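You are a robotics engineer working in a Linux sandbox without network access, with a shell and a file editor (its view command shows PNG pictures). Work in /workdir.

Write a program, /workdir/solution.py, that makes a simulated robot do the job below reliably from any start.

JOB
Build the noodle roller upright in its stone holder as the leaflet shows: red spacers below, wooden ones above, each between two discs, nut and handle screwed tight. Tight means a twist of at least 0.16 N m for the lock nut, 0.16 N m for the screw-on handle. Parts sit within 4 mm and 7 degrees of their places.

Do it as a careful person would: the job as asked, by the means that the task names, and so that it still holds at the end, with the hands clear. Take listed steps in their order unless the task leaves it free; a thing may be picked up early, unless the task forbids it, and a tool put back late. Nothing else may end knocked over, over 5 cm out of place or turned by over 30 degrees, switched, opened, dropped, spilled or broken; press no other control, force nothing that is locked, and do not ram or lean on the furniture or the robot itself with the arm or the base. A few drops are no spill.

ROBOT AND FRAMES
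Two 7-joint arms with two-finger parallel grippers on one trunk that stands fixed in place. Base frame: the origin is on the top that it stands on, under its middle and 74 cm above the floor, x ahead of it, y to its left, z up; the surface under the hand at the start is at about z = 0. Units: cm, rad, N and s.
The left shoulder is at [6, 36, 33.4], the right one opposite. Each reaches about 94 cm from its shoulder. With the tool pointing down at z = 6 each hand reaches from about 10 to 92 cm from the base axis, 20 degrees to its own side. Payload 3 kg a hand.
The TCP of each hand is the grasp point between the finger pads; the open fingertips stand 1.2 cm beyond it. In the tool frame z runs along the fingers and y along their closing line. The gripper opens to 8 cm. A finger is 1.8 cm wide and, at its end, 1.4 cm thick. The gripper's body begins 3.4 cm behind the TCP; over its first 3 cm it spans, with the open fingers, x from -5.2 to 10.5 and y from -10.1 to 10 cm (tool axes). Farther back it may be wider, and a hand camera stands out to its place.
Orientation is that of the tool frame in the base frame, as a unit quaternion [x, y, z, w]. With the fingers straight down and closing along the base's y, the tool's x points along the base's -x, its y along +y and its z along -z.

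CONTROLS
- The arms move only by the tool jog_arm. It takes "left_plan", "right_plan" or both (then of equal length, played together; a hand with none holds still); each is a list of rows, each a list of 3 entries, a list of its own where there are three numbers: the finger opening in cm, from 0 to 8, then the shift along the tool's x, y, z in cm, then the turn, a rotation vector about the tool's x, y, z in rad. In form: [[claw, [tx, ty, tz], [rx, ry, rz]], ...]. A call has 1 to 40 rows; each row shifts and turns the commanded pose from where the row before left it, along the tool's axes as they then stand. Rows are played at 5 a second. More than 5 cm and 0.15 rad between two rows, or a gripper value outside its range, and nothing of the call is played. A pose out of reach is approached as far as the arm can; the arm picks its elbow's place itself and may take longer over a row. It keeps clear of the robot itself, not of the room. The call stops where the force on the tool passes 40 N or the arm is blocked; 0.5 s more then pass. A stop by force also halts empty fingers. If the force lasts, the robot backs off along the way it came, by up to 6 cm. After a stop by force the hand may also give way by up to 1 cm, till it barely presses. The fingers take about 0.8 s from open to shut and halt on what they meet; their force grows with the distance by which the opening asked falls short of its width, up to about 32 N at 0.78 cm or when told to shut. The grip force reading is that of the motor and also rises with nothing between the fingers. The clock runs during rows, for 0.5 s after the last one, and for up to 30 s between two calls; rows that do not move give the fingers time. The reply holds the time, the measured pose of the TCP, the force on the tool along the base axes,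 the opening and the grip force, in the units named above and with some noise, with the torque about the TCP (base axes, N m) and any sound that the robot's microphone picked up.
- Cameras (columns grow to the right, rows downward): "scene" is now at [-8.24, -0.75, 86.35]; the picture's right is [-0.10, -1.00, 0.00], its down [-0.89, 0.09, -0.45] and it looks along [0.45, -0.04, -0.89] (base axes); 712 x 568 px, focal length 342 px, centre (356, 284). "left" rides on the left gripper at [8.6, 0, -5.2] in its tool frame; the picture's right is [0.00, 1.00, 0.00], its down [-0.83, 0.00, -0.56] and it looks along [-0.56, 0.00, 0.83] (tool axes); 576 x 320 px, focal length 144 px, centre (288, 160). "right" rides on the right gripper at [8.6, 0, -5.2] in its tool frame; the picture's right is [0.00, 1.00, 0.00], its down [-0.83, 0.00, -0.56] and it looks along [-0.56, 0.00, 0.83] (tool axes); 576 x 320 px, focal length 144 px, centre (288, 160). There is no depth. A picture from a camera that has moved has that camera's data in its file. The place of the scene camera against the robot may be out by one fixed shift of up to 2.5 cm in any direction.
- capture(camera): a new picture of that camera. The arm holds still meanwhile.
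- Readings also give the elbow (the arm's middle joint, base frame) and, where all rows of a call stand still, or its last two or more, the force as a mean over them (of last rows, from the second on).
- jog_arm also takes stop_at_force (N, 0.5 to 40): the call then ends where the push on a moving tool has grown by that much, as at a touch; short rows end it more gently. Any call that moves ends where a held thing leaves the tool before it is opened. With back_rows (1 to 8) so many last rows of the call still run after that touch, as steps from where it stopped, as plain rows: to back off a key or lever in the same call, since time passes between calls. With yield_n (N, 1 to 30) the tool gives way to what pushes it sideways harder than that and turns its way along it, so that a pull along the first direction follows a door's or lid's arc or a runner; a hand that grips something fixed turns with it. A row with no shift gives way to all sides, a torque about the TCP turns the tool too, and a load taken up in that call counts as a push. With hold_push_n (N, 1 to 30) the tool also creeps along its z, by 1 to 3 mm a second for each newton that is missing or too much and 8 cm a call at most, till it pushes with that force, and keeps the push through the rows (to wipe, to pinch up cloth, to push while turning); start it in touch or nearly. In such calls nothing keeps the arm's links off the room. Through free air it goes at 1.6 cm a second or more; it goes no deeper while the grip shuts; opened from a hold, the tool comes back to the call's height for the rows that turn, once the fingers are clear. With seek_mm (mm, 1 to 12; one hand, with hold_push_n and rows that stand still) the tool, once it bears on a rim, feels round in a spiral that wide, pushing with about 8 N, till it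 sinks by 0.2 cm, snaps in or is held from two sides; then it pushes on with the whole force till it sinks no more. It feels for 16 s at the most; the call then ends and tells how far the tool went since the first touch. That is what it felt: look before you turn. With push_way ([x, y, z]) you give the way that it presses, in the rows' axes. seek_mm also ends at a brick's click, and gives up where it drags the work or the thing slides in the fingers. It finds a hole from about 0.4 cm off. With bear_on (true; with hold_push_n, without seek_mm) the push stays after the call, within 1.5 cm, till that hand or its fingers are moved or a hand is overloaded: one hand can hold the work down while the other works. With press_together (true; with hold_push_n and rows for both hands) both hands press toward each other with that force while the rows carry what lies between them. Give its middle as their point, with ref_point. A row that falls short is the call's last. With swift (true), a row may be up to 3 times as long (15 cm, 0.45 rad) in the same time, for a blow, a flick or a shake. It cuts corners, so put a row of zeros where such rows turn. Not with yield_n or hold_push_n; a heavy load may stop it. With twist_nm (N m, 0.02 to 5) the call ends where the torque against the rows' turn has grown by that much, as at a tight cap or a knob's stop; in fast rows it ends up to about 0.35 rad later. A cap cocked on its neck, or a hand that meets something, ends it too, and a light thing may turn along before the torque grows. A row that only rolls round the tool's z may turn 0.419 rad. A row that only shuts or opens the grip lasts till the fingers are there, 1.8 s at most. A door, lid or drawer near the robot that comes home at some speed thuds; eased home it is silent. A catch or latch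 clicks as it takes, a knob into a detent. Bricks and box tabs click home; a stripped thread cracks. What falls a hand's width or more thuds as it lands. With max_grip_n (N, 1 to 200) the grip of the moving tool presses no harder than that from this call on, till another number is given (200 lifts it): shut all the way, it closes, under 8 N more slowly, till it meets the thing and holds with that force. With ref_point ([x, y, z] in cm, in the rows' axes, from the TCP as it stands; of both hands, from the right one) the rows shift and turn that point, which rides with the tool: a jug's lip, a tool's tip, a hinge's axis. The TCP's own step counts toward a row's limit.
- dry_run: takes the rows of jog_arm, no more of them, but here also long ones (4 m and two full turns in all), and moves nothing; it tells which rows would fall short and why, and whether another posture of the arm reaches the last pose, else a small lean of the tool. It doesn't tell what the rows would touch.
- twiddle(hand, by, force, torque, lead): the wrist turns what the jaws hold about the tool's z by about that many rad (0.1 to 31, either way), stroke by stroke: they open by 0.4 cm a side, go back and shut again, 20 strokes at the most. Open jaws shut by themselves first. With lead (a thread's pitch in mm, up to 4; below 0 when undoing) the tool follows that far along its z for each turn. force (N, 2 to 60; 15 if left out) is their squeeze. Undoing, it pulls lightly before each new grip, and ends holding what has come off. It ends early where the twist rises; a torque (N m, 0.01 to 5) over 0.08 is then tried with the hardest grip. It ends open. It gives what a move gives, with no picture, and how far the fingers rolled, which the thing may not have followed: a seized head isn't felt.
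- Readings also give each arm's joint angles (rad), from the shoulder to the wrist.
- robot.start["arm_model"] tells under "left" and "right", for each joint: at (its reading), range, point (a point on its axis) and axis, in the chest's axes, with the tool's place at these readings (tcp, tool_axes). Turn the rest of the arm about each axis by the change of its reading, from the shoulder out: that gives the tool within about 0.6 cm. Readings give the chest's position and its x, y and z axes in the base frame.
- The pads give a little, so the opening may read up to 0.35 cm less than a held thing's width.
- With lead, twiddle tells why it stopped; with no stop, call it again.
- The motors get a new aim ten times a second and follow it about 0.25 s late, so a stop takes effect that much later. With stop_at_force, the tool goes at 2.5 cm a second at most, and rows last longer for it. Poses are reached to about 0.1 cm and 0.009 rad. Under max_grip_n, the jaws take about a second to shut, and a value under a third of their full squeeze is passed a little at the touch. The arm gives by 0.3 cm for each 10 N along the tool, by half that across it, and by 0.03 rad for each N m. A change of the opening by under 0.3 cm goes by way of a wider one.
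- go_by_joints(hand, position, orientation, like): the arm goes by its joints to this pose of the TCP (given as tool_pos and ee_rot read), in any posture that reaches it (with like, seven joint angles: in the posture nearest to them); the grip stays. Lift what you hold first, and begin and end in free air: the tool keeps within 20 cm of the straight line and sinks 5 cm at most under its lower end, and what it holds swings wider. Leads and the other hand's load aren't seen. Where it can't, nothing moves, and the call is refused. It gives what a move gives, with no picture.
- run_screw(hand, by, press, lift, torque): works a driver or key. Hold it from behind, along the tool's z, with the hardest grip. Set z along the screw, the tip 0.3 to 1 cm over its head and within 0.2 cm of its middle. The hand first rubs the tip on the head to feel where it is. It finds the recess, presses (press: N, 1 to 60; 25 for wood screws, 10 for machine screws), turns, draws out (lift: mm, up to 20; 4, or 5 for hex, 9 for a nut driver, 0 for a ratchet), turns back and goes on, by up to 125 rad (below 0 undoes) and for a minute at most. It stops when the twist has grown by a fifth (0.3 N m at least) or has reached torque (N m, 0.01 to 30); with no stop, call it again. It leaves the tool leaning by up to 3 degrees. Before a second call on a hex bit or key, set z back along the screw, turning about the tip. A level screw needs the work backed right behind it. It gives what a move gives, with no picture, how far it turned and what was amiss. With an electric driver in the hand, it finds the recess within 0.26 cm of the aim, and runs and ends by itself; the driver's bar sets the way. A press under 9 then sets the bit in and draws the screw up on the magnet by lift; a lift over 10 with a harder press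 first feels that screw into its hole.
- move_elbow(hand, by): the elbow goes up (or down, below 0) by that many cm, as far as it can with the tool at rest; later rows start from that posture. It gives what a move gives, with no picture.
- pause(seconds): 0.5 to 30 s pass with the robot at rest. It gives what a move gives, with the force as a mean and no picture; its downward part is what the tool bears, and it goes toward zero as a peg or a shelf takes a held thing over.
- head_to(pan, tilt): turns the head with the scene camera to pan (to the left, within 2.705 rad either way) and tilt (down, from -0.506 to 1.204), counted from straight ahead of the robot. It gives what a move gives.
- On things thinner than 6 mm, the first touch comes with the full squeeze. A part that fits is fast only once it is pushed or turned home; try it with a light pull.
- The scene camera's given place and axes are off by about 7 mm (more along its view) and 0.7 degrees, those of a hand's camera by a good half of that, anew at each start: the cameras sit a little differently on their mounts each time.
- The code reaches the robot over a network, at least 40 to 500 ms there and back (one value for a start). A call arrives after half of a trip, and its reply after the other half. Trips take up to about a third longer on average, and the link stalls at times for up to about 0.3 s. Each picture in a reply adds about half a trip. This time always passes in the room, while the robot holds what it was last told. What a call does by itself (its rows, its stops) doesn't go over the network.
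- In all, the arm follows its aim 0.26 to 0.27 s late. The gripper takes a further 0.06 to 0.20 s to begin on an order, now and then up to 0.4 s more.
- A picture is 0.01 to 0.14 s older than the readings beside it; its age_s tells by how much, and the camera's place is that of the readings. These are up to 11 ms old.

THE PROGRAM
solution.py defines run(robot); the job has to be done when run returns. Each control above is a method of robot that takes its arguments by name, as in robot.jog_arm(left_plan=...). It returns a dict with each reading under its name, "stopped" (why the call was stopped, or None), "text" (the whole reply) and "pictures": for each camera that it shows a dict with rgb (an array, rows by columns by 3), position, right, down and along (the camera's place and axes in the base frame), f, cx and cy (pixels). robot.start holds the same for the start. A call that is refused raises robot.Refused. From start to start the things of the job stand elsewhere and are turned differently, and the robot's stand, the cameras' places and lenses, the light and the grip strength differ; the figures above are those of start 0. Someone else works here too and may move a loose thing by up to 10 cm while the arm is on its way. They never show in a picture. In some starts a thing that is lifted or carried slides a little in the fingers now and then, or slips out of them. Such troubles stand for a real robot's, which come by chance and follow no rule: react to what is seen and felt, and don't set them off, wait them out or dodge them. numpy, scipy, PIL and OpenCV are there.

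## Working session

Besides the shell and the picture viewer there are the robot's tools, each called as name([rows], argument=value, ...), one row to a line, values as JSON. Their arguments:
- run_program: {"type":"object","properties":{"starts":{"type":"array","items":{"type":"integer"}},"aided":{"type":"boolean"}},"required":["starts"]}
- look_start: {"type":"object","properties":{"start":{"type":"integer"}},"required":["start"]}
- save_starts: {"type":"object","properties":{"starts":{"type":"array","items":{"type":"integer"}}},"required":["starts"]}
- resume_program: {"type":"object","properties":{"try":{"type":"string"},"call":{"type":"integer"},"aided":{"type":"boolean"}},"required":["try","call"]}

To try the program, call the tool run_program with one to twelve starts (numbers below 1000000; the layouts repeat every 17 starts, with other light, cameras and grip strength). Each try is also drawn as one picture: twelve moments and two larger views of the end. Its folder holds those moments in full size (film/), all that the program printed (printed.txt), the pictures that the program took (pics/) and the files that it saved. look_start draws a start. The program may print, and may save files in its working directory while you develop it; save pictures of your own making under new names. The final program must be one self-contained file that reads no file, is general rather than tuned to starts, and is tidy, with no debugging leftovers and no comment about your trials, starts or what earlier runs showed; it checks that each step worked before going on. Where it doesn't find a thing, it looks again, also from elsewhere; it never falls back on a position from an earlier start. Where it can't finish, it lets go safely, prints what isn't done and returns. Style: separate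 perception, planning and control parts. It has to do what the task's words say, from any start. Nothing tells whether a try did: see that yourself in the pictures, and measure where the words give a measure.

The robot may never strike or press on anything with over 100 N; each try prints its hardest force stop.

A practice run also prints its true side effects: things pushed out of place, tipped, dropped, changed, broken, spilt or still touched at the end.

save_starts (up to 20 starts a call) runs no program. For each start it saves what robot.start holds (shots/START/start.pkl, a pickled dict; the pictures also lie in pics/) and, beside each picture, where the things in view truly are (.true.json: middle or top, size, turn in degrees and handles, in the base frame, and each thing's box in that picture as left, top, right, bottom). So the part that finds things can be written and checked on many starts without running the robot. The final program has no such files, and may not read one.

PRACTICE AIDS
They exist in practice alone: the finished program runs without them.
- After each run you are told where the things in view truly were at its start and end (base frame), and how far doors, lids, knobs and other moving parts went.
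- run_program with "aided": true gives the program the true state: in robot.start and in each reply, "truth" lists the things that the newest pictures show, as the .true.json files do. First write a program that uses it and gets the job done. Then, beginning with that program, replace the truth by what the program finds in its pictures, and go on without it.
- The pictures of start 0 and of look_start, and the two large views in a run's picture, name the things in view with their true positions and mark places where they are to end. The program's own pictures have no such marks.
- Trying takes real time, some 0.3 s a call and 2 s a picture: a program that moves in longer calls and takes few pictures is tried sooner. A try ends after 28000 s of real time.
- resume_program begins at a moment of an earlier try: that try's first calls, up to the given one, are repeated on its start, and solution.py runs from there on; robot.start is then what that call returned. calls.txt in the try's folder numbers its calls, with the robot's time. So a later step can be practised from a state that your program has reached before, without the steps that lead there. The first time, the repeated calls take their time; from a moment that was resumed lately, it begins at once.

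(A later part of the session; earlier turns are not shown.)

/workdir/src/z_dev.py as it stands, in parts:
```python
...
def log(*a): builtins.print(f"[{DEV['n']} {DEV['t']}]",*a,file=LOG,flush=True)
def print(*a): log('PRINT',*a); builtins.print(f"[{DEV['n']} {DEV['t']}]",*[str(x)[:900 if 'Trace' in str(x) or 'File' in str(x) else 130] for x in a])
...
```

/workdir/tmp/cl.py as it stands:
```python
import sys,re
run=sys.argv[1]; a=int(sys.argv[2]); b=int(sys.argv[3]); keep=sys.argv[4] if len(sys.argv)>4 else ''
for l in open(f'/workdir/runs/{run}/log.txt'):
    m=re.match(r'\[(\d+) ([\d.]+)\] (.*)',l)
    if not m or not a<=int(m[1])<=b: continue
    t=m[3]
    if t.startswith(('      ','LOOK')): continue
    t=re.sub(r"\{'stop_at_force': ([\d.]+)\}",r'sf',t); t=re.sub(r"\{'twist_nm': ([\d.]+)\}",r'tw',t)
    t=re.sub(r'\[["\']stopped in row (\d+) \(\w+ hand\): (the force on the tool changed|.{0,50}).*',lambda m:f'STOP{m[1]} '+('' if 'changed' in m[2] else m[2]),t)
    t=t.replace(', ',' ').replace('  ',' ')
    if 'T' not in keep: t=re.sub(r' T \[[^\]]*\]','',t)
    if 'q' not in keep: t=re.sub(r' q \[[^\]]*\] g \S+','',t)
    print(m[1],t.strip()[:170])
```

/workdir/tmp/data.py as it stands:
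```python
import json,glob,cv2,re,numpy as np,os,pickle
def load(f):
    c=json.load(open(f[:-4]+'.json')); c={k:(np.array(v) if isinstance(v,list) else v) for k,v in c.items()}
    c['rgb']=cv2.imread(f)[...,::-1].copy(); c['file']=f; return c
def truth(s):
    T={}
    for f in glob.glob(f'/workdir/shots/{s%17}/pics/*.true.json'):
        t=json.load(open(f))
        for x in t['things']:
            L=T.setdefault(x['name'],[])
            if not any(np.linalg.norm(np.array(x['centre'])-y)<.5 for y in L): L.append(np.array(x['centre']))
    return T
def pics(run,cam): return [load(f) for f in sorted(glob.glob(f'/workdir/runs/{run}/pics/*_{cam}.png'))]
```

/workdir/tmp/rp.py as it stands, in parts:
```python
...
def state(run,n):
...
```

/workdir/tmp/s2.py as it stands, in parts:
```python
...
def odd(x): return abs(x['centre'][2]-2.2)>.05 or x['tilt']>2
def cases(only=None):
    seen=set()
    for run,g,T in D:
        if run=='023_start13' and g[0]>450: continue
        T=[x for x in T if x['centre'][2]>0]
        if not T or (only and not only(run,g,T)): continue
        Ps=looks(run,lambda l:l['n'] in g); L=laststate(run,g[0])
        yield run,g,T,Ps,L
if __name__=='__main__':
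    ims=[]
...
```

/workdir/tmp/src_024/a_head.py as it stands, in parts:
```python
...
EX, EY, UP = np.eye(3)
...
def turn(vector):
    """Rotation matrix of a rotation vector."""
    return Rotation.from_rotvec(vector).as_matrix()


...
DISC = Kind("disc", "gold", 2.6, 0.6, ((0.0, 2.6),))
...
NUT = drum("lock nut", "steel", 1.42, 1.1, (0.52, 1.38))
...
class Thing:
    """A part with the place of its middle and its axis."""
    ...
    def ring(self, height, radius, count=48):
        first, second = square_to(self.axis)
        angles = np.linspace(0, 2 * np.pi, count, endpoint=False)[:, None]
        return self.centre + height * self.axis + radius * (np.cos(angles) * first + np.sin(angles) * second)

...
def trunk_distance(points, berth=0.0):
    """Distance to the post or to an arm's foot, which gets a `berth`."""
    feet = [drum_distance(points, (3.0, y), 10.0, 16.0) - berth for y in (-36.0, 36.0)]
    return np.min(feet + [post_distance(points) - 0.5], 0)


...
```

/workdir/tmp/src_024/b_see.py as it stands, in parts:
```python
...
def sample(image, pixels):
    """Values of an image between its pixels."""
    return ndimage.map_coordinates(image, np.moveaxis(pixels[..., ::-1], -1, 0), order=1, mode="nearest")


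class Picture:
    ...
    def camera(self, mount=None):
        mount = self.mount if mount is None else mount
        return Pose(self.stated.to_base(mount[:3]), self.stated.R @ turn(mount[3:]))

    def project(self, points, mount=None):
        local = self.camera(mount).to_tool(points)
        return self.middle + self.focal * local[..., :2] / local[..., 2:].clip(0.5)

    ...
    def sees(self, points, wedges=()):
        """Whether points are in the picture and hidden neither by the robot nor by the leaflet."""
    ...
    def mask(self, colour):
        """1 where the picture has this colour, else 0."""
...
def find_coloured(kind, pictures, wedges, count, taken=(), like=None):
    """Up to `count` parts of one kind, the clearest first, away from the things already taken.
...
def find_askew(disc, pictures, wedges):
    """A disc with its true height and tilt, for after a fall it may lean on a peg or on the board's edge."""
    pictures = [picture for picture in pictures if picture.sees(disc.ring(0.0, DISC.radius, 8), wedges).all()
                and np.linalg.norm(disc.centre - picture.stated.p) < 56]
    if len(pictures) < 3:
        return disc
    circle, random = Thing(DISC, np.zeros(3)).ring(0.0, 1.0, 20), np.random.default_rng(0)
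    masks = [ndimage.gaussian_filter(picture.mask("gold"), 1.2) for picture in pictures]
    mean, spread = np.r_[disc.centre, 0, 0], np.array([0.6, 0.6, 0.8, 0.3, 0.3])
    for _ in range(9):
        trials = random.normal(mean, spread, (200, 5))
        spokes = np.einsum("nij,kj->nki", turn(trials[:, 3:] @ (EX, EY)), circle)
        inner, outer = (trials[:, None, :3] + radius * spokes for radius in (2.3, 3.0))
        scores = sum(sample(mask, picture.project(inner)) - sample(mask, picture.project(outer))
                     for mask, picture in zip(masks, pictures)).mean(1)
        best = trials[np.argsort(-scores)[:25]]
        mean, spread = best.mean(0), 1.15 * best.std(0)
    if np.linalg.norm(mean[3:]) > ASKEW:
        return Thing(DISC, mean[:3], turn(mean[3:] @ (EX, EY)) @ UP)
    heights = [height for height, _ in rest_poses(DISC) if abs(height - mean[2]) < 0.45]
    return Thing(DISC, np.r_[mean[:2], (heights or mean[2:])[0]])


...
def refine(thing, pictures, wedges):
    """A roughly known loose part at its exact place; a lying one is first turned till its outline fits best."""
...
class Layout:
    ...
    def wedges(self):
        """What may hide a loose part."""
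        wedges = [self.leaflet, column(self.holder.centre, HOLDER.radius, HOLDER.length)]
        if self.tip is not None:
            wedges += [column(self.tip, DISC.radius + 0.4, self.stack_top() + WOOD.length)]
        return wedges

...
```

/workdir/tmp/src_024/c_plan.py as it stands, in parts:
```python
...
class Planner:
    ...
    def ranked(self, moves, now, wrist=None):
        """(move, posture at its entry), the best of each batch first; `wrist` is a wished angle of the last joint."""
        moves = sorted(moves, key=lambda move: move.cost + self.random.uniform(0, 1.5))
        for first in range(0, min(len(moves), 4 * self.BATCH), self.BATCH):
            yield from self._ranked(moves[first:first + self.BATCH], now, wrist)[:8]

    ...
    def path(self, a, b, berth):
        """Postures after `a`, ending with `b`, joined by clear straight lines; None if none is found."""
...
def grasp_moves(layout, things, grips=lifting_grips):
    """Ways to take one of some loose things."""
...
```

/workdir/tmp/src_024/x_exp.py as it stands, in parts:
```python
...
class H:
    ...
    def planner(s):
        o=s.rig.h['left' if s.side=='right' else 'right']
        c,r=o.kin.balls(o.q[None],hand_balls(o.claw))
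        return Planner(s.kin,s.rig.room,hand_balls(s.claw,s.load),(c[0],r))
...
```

View /workdir/tmp/a.png

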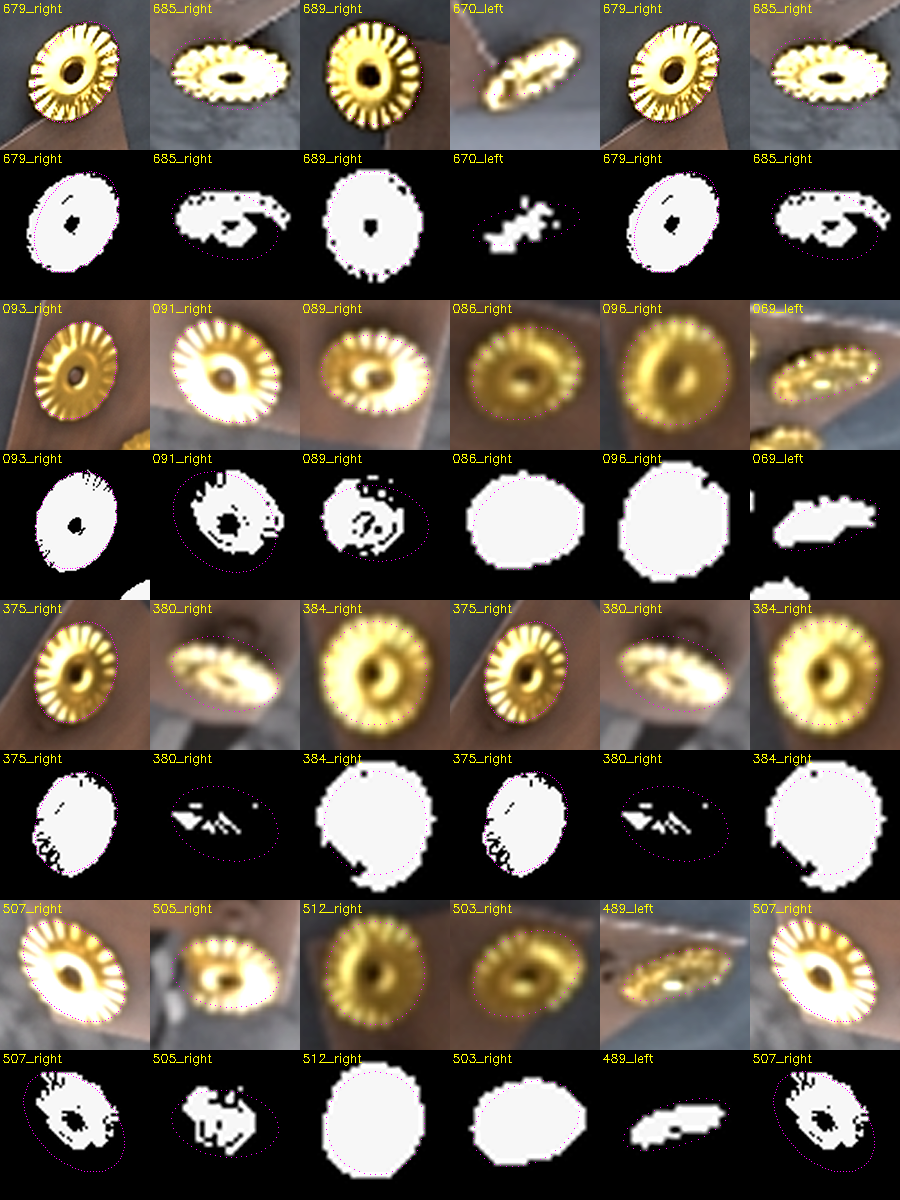

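```bash
cd /workdir/tmp; cat > s3.py <<'EOF'
from s2 import *
# cache: per disc, the rough find and crops
out=[]
for run,g,T,Ps,L in cases(lambda r,g,T: any(odd(x) for x in T) or hash((int(r.split('start')[1]),g[0]))%2==0):
    W=L.wedges(); F=find_coloured(DISC,Ps,W,len(T),[L.holder])
    for d in F:
        x=min(T,key=lambda x:np.linalg.norm(x['centre']-d.centre))
        if np.linalg.norm(x['centre']-d.centre)>3: print('far',run,g[0],d.centre,x['centre']); continue
        ps=[P for P in Ps if P.sees(d.ring(0,2.6,8),W).all() and np.linalg.norm(d.centre-P.stated.p)<56]
        crops=[]
        for P in ps:
            c=P.project(d.centre); h=int(P.focal*7/np.linalg.norm(d.centre-P.stated.p)*1.6)+4; lo=np.clip((c-h).astype(int),0,None); hi=(c+h).astype(int)
            cam=P.camera(); crops.append(dict(p=cam.p,R=cam.R,f=P.focal,m=P.middle-lo,rgb=P.rgb[lo[1]:hi[1],lo[0]:hi[0]].astype('f2'),gold=P.mask('gold')[lo[1]:hi[1],lo[0]:hi[0]].astype('u1')))
        o=find_askew(d,Ps,W); o=refine(o,Ps,W) or o
        out.append(dict(run=run,n=g[0],rough=d.centre,true=x,crops=crops,old=(o.centre,o.axis),pegs=[p.centre for p in L.pegs]))
pickle.dump(out,open('disc_crops.pkl','wb')); print(len(out))
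EOF
timeout 570 python3 s3.py
```

```text
199
```

```bash
cd /workdir/tmp; cat > s4.py <<'EOF'
from lib import *
C=pickle.load(open('disc_crops.pkl','rb'))
def proj(c,p):
    l=(p-c['p'])@c['R']; return c['m']+c['f']*l[...,:2]/l[...,2:]
def fit(e,mix=(0,1,-.4),rin=2.35,rout=2.85,sat=25,blur=.8,its=10,N=200,log=False,close=0):
    circle, random = Thing(DISC, np.zeros(3)).ring(0.0, 1.0, 24), np.random.default_rng(0)
    maps=[]
    for c in e['crops']:
        m=c['rgb'].astype('f4')@np.float32(mix)
        if log: m=np.log(m.clip(0)+10)
        if close: m=ndimage.grey_closing(m,close)
        maps.append(ndimage.gaussian_filter(m,blur))
    mean, spread = np.r_[e['rough'], 0, 0], np.array([0.6, 0.6, 0.8, 0.3, 0.3])
    for _ in range(its):
        trials = random.normal(mean, spread, (N, 5))
        spokes = np.einsum("nij,kj->nki", turn(trials[:, 3:] @ (EX, EY)), circle)
        inner, outer = (trials[:, None, :3] + r * spokes for r in (rin, rout))
        scores = sum(np.tanh((sample(m, proj(c,inner)) - sample(m, proj(c,outer)))/sat) for m, c in zip(maps, e['crops'])).mean(1)
        best = trials[np.argsort(-scores)[:25]]
        mean, spread = best.mean(0), 1.15 * best.std(0)
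    return mean
def odd(x): return abs(x['centre'][2]-2.2)>.05 or x['tilt']>2
def report(name,R,E):
    R=np.array(R); e=R[:,:3]-[x['true']['centre'] for x in E]; t=np.degrees(np.linalg.norm(R[:,3:],axis=1))-[min(x['true']['tilt'],180-x['true']['tilt']) for x in E]
    o=np.array([odd(x['true']) for x in E]); xy=np.linalg.norm(e[:,:2],axis=1)
    f=lambda m:f"xy {np.percentile(xy[m],[50,90,100])} z bias {np.median(e[m,2]):.2f} {np.percentile(abs(e[m,2]),[50,90,100])} tilt {np.percentile(abs(t[m]),[50,90,100]).round()}"
    print(name,'| peg',f(~o),'| odd',f(o),flush=True); return e,t
if __name__=='__main__':
    print(Counter(len(e['crops']) for e in C)); E=[e for e in C if len(e['crops'])>=2]; E=[e for k,e in enumerate(E) if odd(e['true']) or k%3==0]
    report('old',[np.r_[e['old'][0],np.arccos(min(e['old'][1][2],1)),0] for e in E],E)
    for kw in [{},dict(sat=60),dict(sat=150),dict(log=True,sat=.4),dict(log=True,sat=.8),dict(mix=(0,1,-.7),sat=40),dict(mix=(-.4,1.2,-.5),sat=40),dict(close=3,sat=60),dict(rin=2.2,rout=3.0,sat=60)]:
        report(str(kw),[fit(e,**kw) for e in E],E)
EOF
timeout 570 python3 s4.py
```

```text
Counter({5: 79, 6: 54, 4: 46, 7: 11, 3: 7, 2: 2})
old | peg xy [0.09 0.17 0.27] z bias 0.00 [0. 0. 0.] tilt [0. 0. 0.] | odd xy [0.11 0.25 0.31] z bias -0.10 [0.1  0.35 0.74] tilt [ 1. 10. 13.]
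{} | peg xy [0.1  0.15 0.26] z bias 0.03 [0.03 0.07 0.09] tilt [2. 4. 5.] | odd xy [0.09 0.18 0.39] z bias 0.02 [0.07 0.12 0.21] tilt [ 2.  5. 11.]
{'sat': 60} | peg xy [0.09 0.15 0.23] z bias 0.03 [0.03 0.06 0.09] tilt [2. 3. 4.] | odd xy [0.1  0.19 0.3 ] z bias 0.01 [0.06 0.1  0.14] tilt [2. 5. 7.]
{'sat': 150} | peg xy [0.1  0.15 0.23] z bias 0.02 [0.03 0.06 0.11] tilt [2. 3. 4.] | odd xy [0.1  0.19 0.27] z bias 0.01 [0.06 0.11 0.12] tilt [2. 5. 6.]
{'log': True, 'sat': 0.4} | peg xy [0.09 0.15 0.25] z bias 0.03 [0.03 0.08 0.09] tilt [2. 4. 6.] | odd xy [0.1  0.2  0.33] z bias 0.01 [0.07 0.11 0.17] tilt [2. 5. 8.]
{'log': True, 'sat': 0.8} | peg xy [0.09 0.15 0.24] z bias 0.02 [0.03 0.07 0.09] tilt [3. 4. 5.] | odd xy [0.11 0.2  0.28] z bias 0.01 [0.07 0.11 0.15] tilt [2. 6. 8.]
{'mix': (0, 1, -0.7), 'sat': 40} | peg xy [0.09 0.15 0.24] z bias 0.02 [0.03 0.06 0.09] tilt [2. 3. 4.] | odd xy [0.1 0.2 0.3] z bias 0.01 [0.06 0.11 0.17] tilt [2. 5. 8.]
{'mix': (-0.4, 1.2, -0.5), 'sat': 40} | peg xy [0.1  0.15 0.23] z bias 0.02 [0.02 0.06 0.1 ] tilt [2. 3. 4.] | odd xy [0.1  0.19 0.29] z bias 0.01 [0.05 0.11 0.14] tilt [2. 5. 7.]
{'close': 3, 'sat': 60} | peg xy [0.09 0.16 0.23] z bias 0.02 [0.03 0.06 0.09] tilt [2. 3. 3.] | odd xy [0.1  0.17 0.26] z bias 0.01 [0.05 0.11 0.19] tilt [1. 4. 7.]
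{'rin': 2.2, 'rout': 3.0, 'sat': 60} | peg xy [0.1  0.17 0.23] z bias 0.03 [0.04 0.09 0.17] tilt [3. 4. 5.] | odd xy [0.12 0.2  0.39] z bias 0.03 [0.1  0.16 0.36] tilt [ 2.  6. 10.]
```

```bash
cd /workdir; python3 - <<'EOF'
import re,glob
for f in sorted(glob.glob('runs/024_start*/log.txt')):
    L=[l.rstrip() for l in open(f)]
    ev=[]
    for k,l in enumerate(L):
        m=re.match(r'\[(\d+) .*?\] (.*)',l)
        if not m: continue
        t=m[2]
        if t.startswith('NEAR disc'): 
            q=re.search(r'true\[(.*?)\] tilt (\d+) err\[(.*?)\]',t); ev.append((m[1],'N',q and float(q[1].split(',')[2]),q and int(q[2]),q and ' '.join(q[3].split())))
        elif t.startswith('PRINT Setback') and 'disc' in t: ev.append((m[1],'SB',t.split(': ')[-1][:32]))
        elif t.startswith('ONTOP disc'): ev.append((m[1],'OK' if 'True' in t else 'NOTOP'))
        elif t.startswith('FAULT'): ev.append((m[1],'F'))
    out=[];grp=[]
    for e in ev:
        grp.append(e)
        if e[1]=='OK':
            if sum(x[1]=='N' for x in grp)>1: print(f[5:16],' '.join(f"{x[0]}:z{x[2]}/t{x[3]}({x[4]})" if x[1]=='N' else f"{x[1]}" + (f"[{x[2]}]" if x[1]=='SB' else '') for x in grp).replace('the disc ','').replace('the fingers ',''))
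            grp=[]
EOF
```

```text
024_start10 386:z2.2/t0(0.14 0.09 0.) F SB[has slipped from the fi] 430:z2.2/t0(0.17 0.1 0.) OK
024_start10 490:z1.8/t17(0.05 0.07 -0.16) SB[do not hold the disc] NOTOP NOTOP 548:z2.2/t0(0.09 0.1 0.) OK
024_start10 NOTOP NOTOP SB[no disc is within reach] 642:z0.9/t18(-0.08 -0.02 -0.38) SB[did not get round th] 683:z0.9/t18(-0.01 0.01 -0.28) SB[did not get round th] 720:z0.9/t18(-0.08 0.02 -0.21) 737:z2.2/t0(0.09 0. 0.) OK
024_start13 332:z2.2/t0(0.09 -0.05 0.) F SB[has slipped from the fi] 376:z2.2/t0(0.05 0.04 0.) OK
024_start13 603:z1.9/t18(0.1 0.04 -0.1) 620:z2.2/t0(0.05 -0.06 0.) OK
024_start2/ 471:z2.2/t0(0.08 0.05 0.) SB[has slipped from the fi] 510:z1.6/t11(0.05 0.18 -0.21) F SB[has slipped from the fi] 554:z1.3/t0(0.02 0.08 -0.1) 570:z2.2/t0(0. 0.02 0.) OK
024_start21 297:z2.2/t0(-0.1 0.88 -0.92) 313:z1.9/t19(0.1 0.15 0.3) SB[or a part beside it is ] 347:z1.9/t19(-0.35 0.38 -0.62) SB[do not hold the disc] NOTOP NOTOP 399:z2.2/t0(-0.02 0.07 0.) OK
024_start21 495:z1.3/t0(-0.22 0.29 -0.74) SB[did not get round th] 531:z1.3/t0(0.02 -0. -0.11) 547:z2.4/t30(-0.19 0.24 -0.2) SB[do not hold the disc] 594:z2.4/t29(-0.04 0.29 -0.52) 612:z2.4/t29(-0.04 0.8 -0.2) SB[do not hold the disc] 650:z1.3/t0(-0.14 -0.11 0.04) 666:z2.2/t0(-0.08 -0.02 0.) OK
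024_start3/ 201:z2.2/t0(-0.06 0.15 0.) SB[has slid in the fingers] 275:z2.2/t0(0.04 0.09 0.) OK
024_start3/ F 389:z2.2/t0(-0.02 0.14 0.) F SB[has slipped from the fi] 436:z2.2/t0(-0.02 0.1 0.) OK
024_start3/ 491:z2.2/t0(-0.11 0.1 0.) SB[has slipped from the fi] 536:z0.3/t180(-0.07 0.07 0.) 554:z2.2/t180(-0.01 0.08 0.) OK
024_start3/ 669:z2.4/t29(-0.03 0.13 -0.09) 692:z2.2/t0(0.02 0.06 0.) OK
024_start6/ 77:z2.2/t0(-0.13 0.03 0.) F SB[has slipped from the fi] 119:z2.2/t0(-0.07 0.05 0.) OK
024_start6/ 173:z2.2/t25(-0.14 0.09 -0.05) 189:z2.2/t0(-0.06 0.01 0.) OK
024_start7/ 271:z2.2/t0(0.04 -0.13 0.) F SB[has slipped from the fi] 314:z2.2/t0(0.11 -0.09 0.) OK
024_start7/ 682:z2.2/t0(0.02 -0.09 0.) SB[has slipped from the fi] 723:z2.2/t0(-0.05 -0.07 0.) OK
024_start9/ 141:z2.2/t0(-0.1 -0.12 0.) F SB[has slipped from the fi] 183:z2.2/t0(-0.09 -0.04 0.) OK
024_start9/ 500:z2.2/t0(-0.11 -0.08 0.) SB[has slipped from the fi] 545:z1.3/t0(-0.02 -0.03 -0.01) 563:z2.2/t0(-0.12 -0.12 0.) OK
024_start9/ 622:z1.3/t0(-0.11 -0.05 0.22) 639:z2.2/t0(-0.11 -0.09 0.) SB[has slipped from the fi] 679:z2.4/t19(-0.02 -0.02 -0.15) 695:z2.2/t0(-0.06 -0.16 0.) OK
```

```bash
cd /workdir; python3 tmp/cl.py 024_start21 531 543 | grep -v "DRY" | cut -c1-120; python3 tmp/cl.py 024_start21 594 606 | grep -v "DRY" | cut -c1-120; echo; python3 tmp/cl.py 024_start10 606 609;  python3 tmp/cl.py 024_start10 720 733 | grep -v "DRY" | cut -c1-120; for x in "2 471 476" "3 491 497" "7 682 686" "9 500 506" "9 639 643"; do set -- $x; echo == $x; python3 tmp/cl.py 024_start$1 $(($2+3)) $3 q| grep -v "DRY\|TRAVEL\|PRINT" | cut -c1-150; done
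```

```text
531 NEAR disc [ 42.12 -46.4  1.19] moved [0.01 0.08 0. ] true[42.1 -46.4 1.3] tilt 0 err[ 0.02 -0.  -0.11]
532 r jog 2 [42.04 -46.43 8.75] F [0.0 0.6 0.4] w 6.83
533 r jog 17 sf [42.08 -46.42 2.24] F [0.6 -0.1 -0.3] w 6.83 STOP17
534 r jog 2 [42.08 -46.42 2.26] F [0.1 0.9 0.3] w 5.11
535 r jog 5 [42.05 -46.39 9.34] F [-0.3 -0.2 -0.2] w 5.11
536 r go_  [40.46 -42.25 10.27] F [0.8 0.0 -1.1] w 5.11
537 TRAVEL right 0.8s of 300 cost 0.26 q [ 1.17 -1.18 -1.65 2.75 -1.49 1.18 -0.82]
538 r jog 18 sf [40.44 -42.25 3.59] F [0.1 0.3 -0.5] w 5.11 STOP17
539 r jog 2 [40.43 -42.27 3.69] F [-0.4 -1.1 -0.7] w 5.11
540 r jog 3 [40.43 -42.27 3.69] F [0.1 0.2 -1.1] w 6.79
541 r jog 4 [40.45 -42.31 10.65] F [-0.8 0.2 0.0] w 6.79
542 r go_  [41.95 -46.04 32.96] F [0.2 0.2 0.3] w 6.79
542 TRAVEL right 0.1s of 9 cost 0.0 q [ 1.01 -1.17 -1.01 2.52 -0.89 1.54 -1.26]
594 NEAR disc [ 40.46 -42.31  1.88] [-0.  -0.43 0.9 ] moved [-0.03 0.43 0. ] true[40.5 -42.6 2.4] tilt 29 err[-0.04 0.29
595 r jog 2 [40.52 -42.52 9.32] F [-0.2 -0.6 0.0] w 6.79
596 r jog 17 sf [40.43 -42.34 2.31] F [0.6 -0.1 -0.5] w 6.79
597 r jog 2 [40.49 -42.64 2.3] F [0.3 0.2 -0.1] w 6.79
598 r jog 2 [40.49 -42.64 2.3] F [-0.6 0.9 0.7] w 5.05
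599 r jog 5 [40.54 -42.72 9.32] F [0.6 0.0 -0.1] w 5.05
600 r go_  [37.56 -41.02 14.95] F [-0.9 -0.3 -0.8] w 5.05
601 r go_  [40.36 -42.17 9.71] F [-0.1 0.3 -1.0] w 5.05
602 TRAVEL right 1.1s of 300 cost 0.38 q [ 0.16 0.14 -0.3  2.58 -0.03 0.87 -0.13]
603 r jog 18 sf [40.49 -42.15 2.63] F [0.2 0.3 0.8] w 5.04 STOP18
604 r jog 2 [40.47 -42.16 2.63] F [0.1 0.7 0.2] w 5.04
605 r jog 3 [40.47 -42.16 2.63] F [-0.1 -0.7 1.0] w 6.76
606 r jog 4 [40.4 -42.2 9.71] F [0.0 -0.3 0.2] w 6.76

606 r go_  [36.59 -12.92 35.52] F [0.1 0.3 -0.4] w 6.81
606 TRAVEL right 0.3s of 60 cost 0.0 q [ 1.52 -0.97 -0.86 2.63 -0.56 1.07 -0.49]
607 ONTOP disc False
608 r go_  [41.97 -46.03 33.04] F [0.2 0.0 0.2] w 6.81
608 TRAVEL right 0.1s of 9 cost 0.0 q [ 1.  -1.17 -1.  2.52 -0.89 1.53 -1.26]
608 PRINT Setback in part 13 of the stack (disc): no disc is within reach
609 l jog 3 [41.98 35.97 32.98] F [-1.0 -0.2 0.1] w 4.79
720 NEAR disc [ 44.32 -49.08  0.69] [0.24 0.01 0.97] moved [-0.16 -0.09 0. ] true[44.4 -49.1 0.9] tilt 18 err[-0.08 0.02
721 r jog 2 [44.46 -49.06 8.18] F [-0.4 0.5 0.9] w 6.81
722 r jog 17 sf [44.47 -49.08 1.24] F [0.0 -0.1 0.1] w 6.81 STOP17
723 r jog 2 [44.48 -49.1 1.23] F [-0.6 0.4 -0.5] w 4.94
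724 r jog 5 [44.45 -49.12 8.26] F [-0.3 0.9 -0.7] w 4.94
725 r go_  [42.43 -46.74 14.42] F [-0.5 0.0 0.1] w 4.94
726 r go_  [39.89 -43.95 9.76] F [0.1 -0.2 -0.1] w 4.94
727 TRAVEL right 0.9s of 324 cost 0.72 q [ 1.36 -0.61 -1.69 2.68 -1.05 0.95 0.07]
728 r jog 18 sf [39.93 -44.03 2.62] F [0.9 -0.5 -0.1] w 4.94 STOP18
729 r jog 2 [39.91 -44.04 2.7] F [-0.6 0.8 -1.2] w 4.94
730 r jog 3 [39.91 -44.05 2.69] F [-0.2 0.2 0.1] w 6.85
731 r jog 4 [39.83 -44.06 9.72] F [-0.4 -0.5 -0.4] w 6.85
732 r go_  [42.06 -45.98 33.0] F [0.1 -0.4 0.4] w 6.85
732 TRAVEL right 0.1s of 9 cost 0.0 q [ 0.89 -1.01 -0.96 2.54 -0.78 1.41 -1.36]
== 2 471 476
474 r jog 2 [27.29 -45.46 2.84] F [0.9 0.0 -0.9] w 5.0 q [-1.46 0.38 0.55 2.83 -2.32 0.05 -2.3 ] g 43.9
475 r jog 5 [27.35 -45.45 9.8] F [-0.2 0.1 -0.3] w 5.0 q [-0.58 0.05 -0.19 2.81 -2.52 -0.28 -1.9 ] g 43.9
476 r go_  [51.1 -34.57 30.05] F [0.2 0.0 -0.5] w 0.0 q [-0.95 -0.26 0.71 2.41 -2.24 -0.45 -1.35] g 32.6 ['heard: thud' 'stopped (right hand): the hel
== 3 491 497
494 r jog 2 [25.91 -45.43 2.76] F [-0.3 1.1 0.7] w 4.95 q [-0.43 0.4 -0.35 2.72 -2.27 -0.28 -0.33] g 23.2
495 r jog 5 [25.86 -45.47 9.82] F [0.4 0.3 -1.2] w 4.95 q [ 0.01 0.2 -0.7  2.7 -2.64 -0.47 0.14] g 23.1
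496 REFUSED go_by_joints right [ 53.62 -32.48 23.37] it found no way there; nothing moved
497 r go_  [44.31 -40.24 14.39] F [0.6 -0.4 0.1] w 0.01 q [ 0.1  0.02 -0.47 2.67 -2.05 -0.12 -0.17] g 18.1 ['stopped (right hand): the held thing left
== 7 682 686
685 r jog 2 [25.52 -39.99 2.84] F [0.0 -0.7 0.1] w 5.04 q [ 0.09 0.41 -0.57 2.76 -2.25 -0.3 -0.82] g 44.2
686 r jog 5 [25.53 -40.08 9.7] F [0.3 0.5 -1.0] w 0.0 q [ 0.59 0.25 -0.99 2.74 -2.64 -0.48 -0.35] g 32.1 STOP5 the held thing left the tool; the comma
== 9 500 506
503 r jog 2 [30.05 -39.98 2.7] F [0.5 0.1 0.4] w 5.01 q [-0.22 0.35 0.23 2.67 2.6 -0.15 2.09] g 31.0
504 r jog 5 [29.91 -39.94 9.65] F [0.7 0.2 -0.1] w 5.01 q [-0.73 0.15 0.65 2.68 2.88 -0.35 1.73] g 31.2
505 REFUSED go_by_joints right [ 46.13 -16.32 23.51] it found no way there; nothing moved
506 r go_  [35.95 -29.65 9.7] F [0.3 -0.1 1.0] w 0.0 q [-0.95 0.43 1.23 2.58 2.43 -0.4  1.62] g 23.9 ['stopped (right hand): the held thing left the t
== 9 639 643
642 r jog 2 [37.22 -45.47 2.63] F [0.5 0.3 0.6] w 4.95 q [-0.24 0.26 -0.01 2.89 0.18 -0.01 -2. ] g 30.9
643 r jog 5 [37.05 -45.43 9.62] F [0.2 0.3 0.1] w 0.0 q [-0.09 -0.07 -0.22 2.96 -0.05 0.25 -1.84] g 21.8 STOP5 the held thing left the tool; the comma
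```

```bash
cd /workdir; python3 - <<'EOF'
import re,glob
for f in sorted(glob.glob('runs/0[12][0-9]_start*/log.txt')):
    if f<'runs/017': continue
    L=[l.rstrip() for l in open(f)]
    for k,l in enumerate(L):
        if 'held thing left' in l:
            pre=L[max(0,k-14):k]
            if any('FAULT' in p for p in pre): continue
            near=[p for p in L[:k] if 'NEAR' in p][-1]; n0=int(re.match(r'\[(\d+)',near)[1]); n=int(re.match(r'\[(\d+)',l)[1])
            grip=[p for p in L[:k] if re.match(r'\[(\d+)',p) and n0<int(re.match(r'\[(\d+)',p)[1])<=n0+4 and re.search(r'jog 2 ',p)]
            g=grip[-1] if grip else ''
            print(f[5:16],n,'+',n-n0,re.search(r'NEAR (\w+ ?\w*)',near)[1],re.search(r'true\[.*?\]',near) and re.search(r'true\[.*?\]',near)[0],'|',re.search(r'\] +(\w \w+).*?(\[.*?\])',l).groups(),'| grip',g and (re.search(r' w (\S+)',g)[1],re.search(r' q (\[.*?\]) g (\S+)',g).groups()))
EOF
```

```text
Traceback (most recent call last):
  File "<stdin>", line 12, in <module>
AttributeError: 'NoneType' object has no attribute 'groups'
```

```bash
cd /workdir; cat > tmp/slips.py <<'EOF'
import re,glob,sys
for f in sorted(glob.glob('/workdir/runs/0[12][0-9]_start*/log.txt')):
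    if f<'/workdir/runs/'+sys.argv[1]: continue
    L=[l.rstrip() for l in open(f) if re.match(r'\[\d',l)]; N=lambda p:int(re.match(r'\[(\d+)',p)[1])
    for k,l in enumerate(L):
        if 'held thing left' in l and 'PRINT' not in l:
            if any('FAULT' in p for p in L[max(0,k-8):k]): continue
            near=[p for p in L[:k] if 'NEAR' in p]
            if not near: continue
            near=near[-1]; n0=N(near); n=N(l)
            grip=[p for p in L[:k] if n0<N(p)<=n0+5 and 'jog 2 ' in p and float((re.search(r' g (\S+)',p) or [0,0])[1])>10]
            g=grip[0] if grip else ''
            m=re.search(r'\] +(\w \w+).*?(\[.*?\])',l); t=re.search(r'true\[.*?\]',near); q=re.search(r' q (\[.*?\]) g (\S+)',g)
            print(f[14:25],n,'+',n-n0,re.search(r'NEAR (\w+)',near)[1],t and t[0],'|',m and ' '.join(m.groups()),'|',q and ' '.join(' '.join(q.groups()).split()))
EOF
python3 tmp/slips.py 017
```

```text
018_start7/ 369 + 4 wooden true[23.9, -0.6, 1.3] | l jog [23.94, -0.71, 8.62] | None
020_start11 484 + 5 disc true[30.1, -33.8, 2.2] | r jog [30.0, -33.84, 9.52] | [ 0.03 0.34 0.31 2.73 2.28 -0.13 -0.91] 34.9
020_start6/ 291 + 17 disc true[36.6, -46.8, 2.2] | r jog [36.26, -8.31, 22.81] | [-0.07 0.27 -0.07 2.85 0.77 0.02 -1.96] 22.8
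020_start6/ 347 + 17 disc true[31.8, -31.1, 2.2] | r jog [36.53, -8.0, 23.21] | [-0.03 0.37 0.46 2.7 2.14 -0.19 -0.17] 23.1
020_start8/ 266 + 7 red true[49.0, -6.1, 0.6] | l go_ [38.62, -6.9, 32.96] | [-0.12 1.02 0.89 1.95 -1.3 0.74 1.04] 38.7
023_start11 391 + 17 disc true[29.2, -41.2, 2.2] | r jog [31.62, -13.09, 25.96] | [-0.26 0.34 0.23 2.7 2.53 -0.13 1.86] 34.8
023_start12 423 + 18 disc true[33.7, -33.0, 2.2] | r jog [36.47, -8.06, 22.93] | [-0.18 0.41 0.51 2.63 2.2 -0.25 -0.61] 29.9
023_start15 84 + 7 disc true[39.6, -43.4, 2.2] | r jog [39.65, -43.35, 9.9] | None
023_start15 404 + 16 disc true[36.2, -27.4, 2.2] | r jog [36.12, -8.1, 23.22] | [ 0.66 0.28 -0.13 2.84 1.01 0.04 -2.57] 33.9
023_start16 375 + 4 disc true[25.5, -37.9, 2.2] | r jog [25.6, -37.84, 9.7] | [-0.15 0.37 -0.27 2.75 -2.41 -0.23 -0.36] 43.2
023_start16 520 + 4 disc true[39.2, -11.8, 0.3] | r jog [39.18, -11.69, 8.35] | [-0.75 1.03 1.11 2.48 -1.55 0.88 -0.76] 42.7
023_start2/ 696 + 4 disc true[28.4, -37.4, 2.2] | r jog [28.4, -37.24, 9.76] | [-0.07 0.39 -0.37 2.74 -2.18 -0.29 -0.33] 43.6
023_start2/ 791 + 9 disc true[31.6, -36.0, 1.6] | r go_ [55.84, -36.78, 35.93] | [-0.81 0.39 0.37 2.74 -2.31 -0.03 -2.35] 44.1
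023_start5/ 409 + 17 disc true[19.9, -29.6, 2.2] | l jog [35.84, -8.46, 25.31] | [ 0.95 0.83 0.4 1.81 -0.01 0.4 -1.14] 32.5
023_start7/ 281 + 14 disc true[21.2, 9.0, 0.3] | r jog [36.65, -17.85, 24.16] | [ 0.02 1.03 1.07 2.31 -1.44 0.87 -1.26] 44.9
024_start1/ 423 + 18 disc true[25.7, -44.1, 2.2] | r jog [36.19, -2.99, 22.74] | [-0.05 0.44 -0.62 2.74 -2.19 -0.34 -0.82] 22.1
024_start1/ 425 + 20 disc true[25.7, -44.1, 2.2] | r jog [36.18, -2.91, 21.38] | [-0.05 0.44 -0.62 2.74 -2.19 -0.34 -0.82] 22.1
024_start2/ 145 + 21 disc true[26.2, -53.7, 2.2] | r jog [36.39, -18.12, 23.15] | [-0.47 0.39 -0.47 2.67 -2.21 -0.21 -2.62] 44.3
024_start2/ 304 + 19 disc true[35.8, -42.6, 2.2] | r jog [36.67, -18.02, 23.07] | [ 0.12 0.47 -0.52 2.52 -2.3 -0.3 -2.73] 44.0
024_start2/ 476 + 5 disc true[27.3, -45.5, 2.2] | r go_ [51.1, -34.57, 30.05] | [-1.46 0.38 0.55 2.83 -2.32 0.05 -2.3 ] 43.9
024_start3/ 497 + 6 disc true[26.0, -45.6, 2.2] | r go_ [44.31, -40.24, 14.39] | [-0.43 0.4 -0.35 2.72 -2.27 -0.28 -0.33] 23.2
024_start6/ 206 + 17 disc true[43.0, -40.5, 2.2] | r jog [36.2, -8.24, 23.17] | [ 1.41 -1.24 -1.91 2.62 -1.7 1.12 -2.02] 23.4
024_start7/ 686 + 4 disc true[25.5, -39.9, 2.2] | r jog [25.53, -40.08, 9.7] | [ 0.09 0.41 -0.57 2.76 -2.25 -0.3 -0.82] 44.2
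024_start9/ 434 + 4 wooden true[32.3, 4.2, 1.3] | l jog [32.26, 4.09, 8.14] | [-0.21 0.7 0.86 2.5 -1.32 0.53 -0.56] 30.8
024_start9/ 506 + 6 disc true[30.1, -39.9, 2.2] | r go_ [35.95, -29.65, 9.7] | [-0.22 0.35 0.23 2.67 2.6 -0.15 2.09] 31.0
024_start9/ 643 + 4 disc true[37.3, -45.3, 2.2] | r jog [37.05, -45.43, 9.62] | [-0.24 0.26 -0.01 2.89 0.18 -0.01 -2. ] 30.9
```

```bash
cd /workdir; cat > tmp/slips2.py <<'EOF'
import re,glob,sys,numpy as np
rows=[]
for f in sorted(glob.glob('/workdir/runs/0[12][0-9]_start*/log.txt')):
    if f<'/workdir/runs/020': continue
    L=[l.rstrip() for l in open(f) if re.match(r'\[\d',l)]; N=lambda p:int(re.match(r'\[(\d+)',p)[1]); T=lambda p:float(re.match(r'\[\d+ ([\d.]+)',p)[1])
    Q=lambda p:np.array(re.search(r' q \[(.*?)\]',p)[1].split(),float); W=lambda p:float(re.search(r' w (\S+)',p)[1])
    for k,l in enumerate(L):
        if 'NEAR' not in l or 'NEAR None' in l: continue
        kind=re.search(r'NEAR (\w+)',l)[1]; seg=L[k+1:k+16]
        j=[i for i,p in enumerate(seg[:8]) if 'jog 5 ' in p]
        if not j: continue
        j=j[0]; g,u=seg[j-1],seg[j]
        if 'jog 2' not in g: continue
        after=[]
        for p in seg[j:]:
            if 'FAULT' in p or 'LOOK' in p or 'PRINT' in p: break
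            after.append(p)
        if len(after)<2 and 'held thing left' not in u: continue
        rows.append((f[14:25],N(u),kind,any('held thing left' in p for p in after),Q(g)[5],np.abs(Q(u)-Q(g)).max(),W(g),W(u),T(u)-T(g)))
from collections import Counter
print(Counter((r[2],r[3]) for r in rows))
D=[r for r in rows if r[2]=='disc']
for name,f in (('q6<0.1',lambda r:r[4]<.1),('dq>.45',lambda r:r[5]>.45),('w<5',lambda r:r[6]<5.0)):
    print(name,Counter((bool(f(r)),r[3]) for r in D))
print([ (r[0],r[1],round(r[5],2),r[6]) for r in D if r[3]])
print(Counter(r[0].split('start')[1].strip('/') for r in rows if r[3]),Counter(r[0].split('start')[1].strip('/') for r in rows))
EOF
python3 tmp/slips2.py; python3 tmp/cl.py 024_start2 140 152 | cut -c1-130;  python3 tmp/cl.py 024_start1 420 428 | cut -c1-130; grep -c "heard: thud" runs/024_start*/log.txt
```

```text
Counter({('disc', False): 270, ('red', False): 113, ('wooden', False): 108, ('spindle', False): 37, ('lock', False): 35, ('handle', False): 32, ('disc', True): 11, ('red', True): 1, ('wooden', True): 1})
q6<0.1 Counter({(True, False): 237, (False, False): 33, (True, True): 9, (False, True): 2})
dq>.45 Counter({(True, False): 172, (False, False): 98, (True, True): 7, (False, True): 4})
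w<5 Counter({(False, False): 179, (True, False): 91, (False, True): 8, (True, True): 3})
[('020_start11', 484, np.float64(0.8), 4.94), ('023_start15', 84, np.float64(0.23), 5.11), ('023_start16', 375, np.float64(0.45), 5.1), ('023_start16', 520, np.float64(0.23), 5.09), ('023_start2/', 696, np.float64(0.52), 5.03), ('023_start2/', 787, np.float64(0.72), 5.08), ('024_start2/', 475, np.float64(0.88), 5.0), ('024_start3/', 495, np.float64(0.47), 4.95), ('024_start7/', 686, np.float64(0.5), 5.04), ('024_start9/', 504, np.float64(0.51), 5.01), ('024_start9/', 643, np.float64(0.33), 4.95)]
Counter({'2': 3, '9': 3, '16': 2, '11': 1, '8': 1, '15': 1, '3': 1, '7': 1}) Counter({'3': 58, '2': 54, '13': 47, '9': 44, '7': 40, '10': 33, '6': 33, '1': 32, '14': 32, '4': 31, '8': 31, '11': 29, '5': 29, '16': 21, '15': 20, '21': 20, '0': 19, '12': 19, '22': 16})
140 r jog 2 [36.53 -18.52 31.24] F [-0.6 -0.1 -0.1] w 4.94
141 r jog 6 sf [36.47 -18.57 29.15] F [1.2 -0.3 -0.7] w 4.94
142 r jog 7 sf [36.52 -18.68 26.48] F [-0.5 0.0 -0.6] w 4.94
143 r jog 2 [36.52 -18.67 26.47] F [-0.7 -0.2 -0.7] w 5.0
144 r jog 21 sf [36.35 -18.0 26.15] F [0.0 -0.2 1.0] w 4.92
145 r jog 34 sf [36.39 -18.12 23.15] F [0.6 -0.4 -2.3] w 3.86 STOP8 the held thing left the tool; the commanded pose i
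146 r jog 2 [36.4 -18.1 23.54] F [0.6 -0.4 -1.9] w 2.93
147 r jog 29 sf [36.45 -18.04 18.78] F [-0.1 0.3 -1.1] w 0.94 STOP12
148 r jog 2 [36.36 -18.08 19.21] F [-0.3 0.4 -2.2] w 0.94
149 r jog 20 sf [36.45 -18.09 18.71] F [0.2 0.2 -1.2] w 0.94 STOP3
150 r jog 2 [36.46 -18.11 19.11] F [0.3 -0.1 -1.8] w 0.94
151 r jog 20 sf [36.47 -18.1 18.53] F [-0.1 -0.8 -2.4] w 0.94 STOP4
152 r jog 2 [36.42 -18.09 19.02] F [0.6 -0.2 -2.5] w 0.94
420 r jog 7 sf [36.46 -3.44 26.56] F [0.0 -0.6 -0.2] w 5.05
421 r jog 2 [36.46 -3.44 26.54] F [0.5 0.4 0.0] w 5.07
422 r jog 21 sf [36.23 -2.98 26.02] F [-0.7 0.6 1.0] w 5.03
423 r jog 16 sf [36.19 -2.99 22.74] F [-0.6 -0.8 -3.3] w 3.71 STOP8 the held thing left the tool; the commanded pose i
424 r jog 2 [36.16 -3.02 23.27] F [-0.8 -0.3 -0.3] w 3.06
425 r jog 11 sf [36.18 -2.91 21.38] F [-0.8 0.2 -1.1] w 1.28 STOP6 the held thing left the tool; the commanded pose i
426 r jog 2 [36.17 -2.95 21.7] F [-0.2 0.9 -4.5] w 0.98
427 r jog 8 sf [36.26 -2.95 18.94] F [-0.7 0.5 8.1] w 0.99
428 r jog 3 [36.26 -2.94 18.82] F [-0.3 0.0 -0.2] w 6.77
runs/024_start1/log.txt:1
runs/024_start10/log.txt:3
runs/024_start13/log.txt:0
runs/024_start14/log.txt:1
runs/024_start2/log.txt:1
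runs/024_start21/log.txt:1
runs/024_start22/log.txt:0
runs/024_start3/log.txt:0
runs/024_start6/log.txt:0
runs/024_start7/log.txt:0
runs/024_start8/log.txt:2
runs/024_start9/log.txt:2
```

```bash
cd /workdir/tmp; cat rp.py | head -30; head -30 r2.py; cat r7.py | head -40
```

```text
from pl import *
import re,itertools
def state(run,n):
    S=pickle.load(open(f'/workdir/runs/{run}/state{n}.pkl','rb')); un=lambda t: t and Thing(KINDS[t[0]],np.array(t[1]),np.array(t[2]))
    L=Layout(S['leaflet'],un(S['holder']),[un(t) for t in S['loose']],S['tip'],[KINDS[k] for k in S['mounted']])
    if int(run[:3])<23: L.leaflet=pickle.load(open(f"/workdir/tmp/leaf{int(run.split('start')[1])%17}.pkl",'rb'))
    if 'pegs' in S: L.pegs=[Thing(PEG,c) for c in S['pegs']]
    elif n>0:
        L.pegs=[Thing(PEG,np.r_[c[:2],1.2]) for k,c,a in pickle.load(open(f'/workdir/runs/{run}/layout.pkl','rb'))['loose'] if k=='disc']
    K={d:Kinematics(S['start'],d) for d in SIDES}; Q={}
    for l in open(f'/workdir/runs/{run}/log.txt'):
        m=re.match(r'\[(\d+) .*?\]\s+([lr]) (go_|jog).* q \[([^\]]*)\]',l)
        if m and int(m[1])<=n: Q['left' if m[2]=='l' else 'right']=np.array(m[4].split(),float)
    return L,K,Q
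rng=np.random.default_rng(1)
def planner(L,K,Q,d,w):
    o=SIDES[d=='left']; c,r=K[o].balls(Q[o][None],hand_balls(8.))
    return Planner(K[d],room_of(L),hand_balls(w),(c[0],r),rng)
def report(L,K,Q,kind,moves=None):
    moves=grasp_moves(L,L.parts(kind)) if moves is None else moves
    print(kind.name,[t.centre for t in L.loose if t.kind is kind],'tip',L.tip,'leaflet',L.leaflet[1],'moves',len(moves),sorted(round(m.cost,1) for m in moves)[:8])
    for d in SIDES:
        P=planner(L,K,Q,d,opening_for(kind)); t=time.time(); R=list(itertools.islice(P.ranked(moves,Q[d]),8))
        ok=[bool(P.path(Q[d],q,5.) or P.path(Q[d],q,2.5)) for m,q in R[:12]]
        print('  ',d,'ranked',len(R),'paths',np.array(ok,int),round(time.time()-t,1))
        for m,q in R[:3]: print('      ',round(m.cost,1),'lean',round(m.goal.R[2,0],2),'rise',round(m.entry.p[2]-m.goal.p[2]),np.ravel(P.gaps(q[None])),q)
if __name__=='__main__':
    for run,step,kind in (('020_start6','screwing the lock',NUT),('020_start10','part 12',WOOD),('020_start11','part 12',WOOD),('020_start5','part 13',DISC)):
        n=[int(l[1:].split()[0]) for l in open(f'/workdir/runs/{run}/log.txt') if 'STEP '+step in l][0]
        print(run,n); report(*state(run,n),kind)
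from q10 import *
def restpairs(run):
    ns=[]; out=[]
    for l in open(f'/workdir/runs/{run}/log.txt'):
        m=re.match(r'\[(\d+) .*?\] (LOOK|SURVEY \S+ \S+ pics (\d+)\+(\d+))',l)
        if not m: continue
        if m[2]=='LOOK': ns.append(int(m[1]))
        elif not int(m[4]): out.append(ns[-2:])
    return out
def side_score(picture,centres):
    # silhouette: the near half of the foot ring and two uprights
    way=unit((picture.stated.p-centres)*(1,1,0)); a0=np.arctan2(way[:,1],way[:,0])[:,None]
    a=a0+np.linspace(-1.35,1.35,13); pts=centres[:,None]+5.6*np.stack([np.cos(a),np.sin(a),0*a],-1)-2.5*UP
    px=picture.project(pts); st=np.diff(px,axis=1)@(1,1j); e=sample(picture.edges(),(px[:,1:]+px[:,:-1])/2)
    return -(e*np.exp(-2j*np.angle(st))).real.mean(1)
if __name__=='__main__':
  import pickle
  D=[]
  for run in [os.path.basename(r) for r in sorted(glob.glob('/workdir/runs/023_*')+glob.glob('/workdir/runs/020_*'))]:
    H=pickle.load(open(f'/workdir/runs/{run}/layout.pkl','rb'))['holder']; L=laststate(run,60)
    for n,g in enumerate(restpairs(run)[:3]):
        Ps=looks(run,lambda l:l['n'] in g)
        if n==0:
            for P in Ps: P.mount=np.zeros(6)
        grid=clear_of(table_grid(2.5,.5),[]); near=np.linalg.norm(grid-H,axis=1); out=[]
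        rings=[Thing(HOLDER,np.zeros(3)).ring(2.5,r,c) for r,c in zip(HOLDER.face,(12,24))]
        S=[vote(Ps,grid,5.6,[L.leaflet],s) for s in (*[edge_score(np.vstack([r,r[:1]])) for r in rings],side_score)]
        for v in ((S[0]+S[1])/2,S[1],(S[1]+S[2])/2,(S[0]+2*S[1]+S[2])/4):
            out.append(f'{v[near<1.5].max():.2f}/{v[near>3].max():.2f}')
        print(run,n,*out,flush=True)
from q10 import *
def pick(L,K,mv,kind):
    for d in SIDES:
        P=planner(L,K,QR,d,opening_for(kind))
        for m,q in P.ranked(mv,QR[d]):
            if P.path(QR[d],q,5.) or P.path(QR[d],q,2.5): return m
def feas(L,K,t):
    mv=grasp_moves(L,[t]); m=pick(L,K,[m for m in mv if m.cost<3.5],t.kind)
    if m: return f'lift {m.cost:.1f}'
    m=pick(L,K,grasp_moves(L,[t],rough_grips),t.kind)
    if m: return f'pull {m.cost:.1f} {(m.goal.p-m.way[0].p)[:2]}'
    m=pick(L,K,mv,t.kind)
    return f'tight {m.cost:.1f}' if m else f'NONE grasps {len(grasp_moves(L,[t],rough_grips))} pulls {len(grasp_moves(L,[t],rough_grips))}'
if __name__=='__main__':
  L,K,Q=state('023_start9',262); t=Thing(RED,np.array([45.3,4.3,1.4]),heading(np.radians(155))); L.loose=[x for x in L.loose if x.kind is not RED]+[t]; print(feas(L,K,t))
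  R=np.random.default_rng(0)
  for run,n in (('023_start9',262),('023_start13',224)):
    L,K,Q=state(run,n); base=list(L.loose); C=corners(L.leaflet)
    for where in ('leaflet','holder','board'):
      for k in range(6):
        kind=(RED,WOOD)[k%2]; axis=heading(R.uniform(0,np.pi))
        if where=='leaflet': tgt=C[0]+R.uniform(.1,.9)*(C[1]-C[0]); way=-EX
        elif where=='holder': tgt=L.holder.centre*(1,1,0); way=heading(R.uniform(0,6.28))
        else: tgt=L.pegs[R.integers(7)].centre*(1,1,0); way=heading(R.uniform(1.5,4.7))
        L.loose=base; t=Thing(kind,tgt+1.4*UP,axis); room=room_of(L,t)
        while room.distance(np.vstack([t.ring(h*kind.length/2,1.4,16) for h in (-1,1)])).min()<0.02 or room.distance(t.centre[None])[0]<1: t.centre=t.centre+.1*way
        L.loose=base+[t]; t0=time.time(); print(run,where,kind.name,t.centre[:2],round(np.degrees(np.arctan2(axis[1],axis[0]))),feas(L,K,t),round(time.time()-t0,1),flush=True)
```

```bash
cd /workdir/tmp; cat > s5.py <<'EOF'
from q10 import *
L,K,Q=state('024_start8',521); base=[t for t in L.loose if t.kind is not NUT]
def ok(d,mv):
    P=planner(L,K,QR,d,4.8)
    for m,q in itertools.islice(P.ranked(mv,QR[d]),6):
        if P.path(QR[d],q,5.) or P.path(QR[d],q,2.5): return True
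    return False
print('y:   ',*[f'{y:3d}' for y in range(44,7,-4)])
for x in (10,13,16,18.8,22,25):
    row=[]
    for y in range(44,7,-4):
        t=Thing(NUT,np.array([x,y,.55])); L.loose=base+[t]
        if trunk_distance(t.centre[None])[0]<1.5: row.append('  #'); continue
        mv=grasp_moves(L,[t]); row.append('  -' if not mv else f"{'L'*ok('left',mv)+'R'*ok('right',mv) or '.':>3s}")
    print(f'x={x:4.1f}',*row,flush=True)
EOF
timeout 550 python3 s5.py
```

```text
y:     44  40  36  32  28  24  20  16  12   8
x=10.0   #   #   #   #   #   -  LR  LR  LR  LR
x=13.0   -   #   #   #   -   -  LR  LR  LR  LR
x=16.0   -   -   -   -   -  LR  LR  LR  LR  LR
x=18.8   L   R   .   R  LR  LR  LR  LR  LR  LR
x=22.0   L  LR  LR  LR  LR  LR  LR  LR  LR  LR
x=25.0  LR  LR  LR  LR  LR  LR  LR  LR  LR  LR
```

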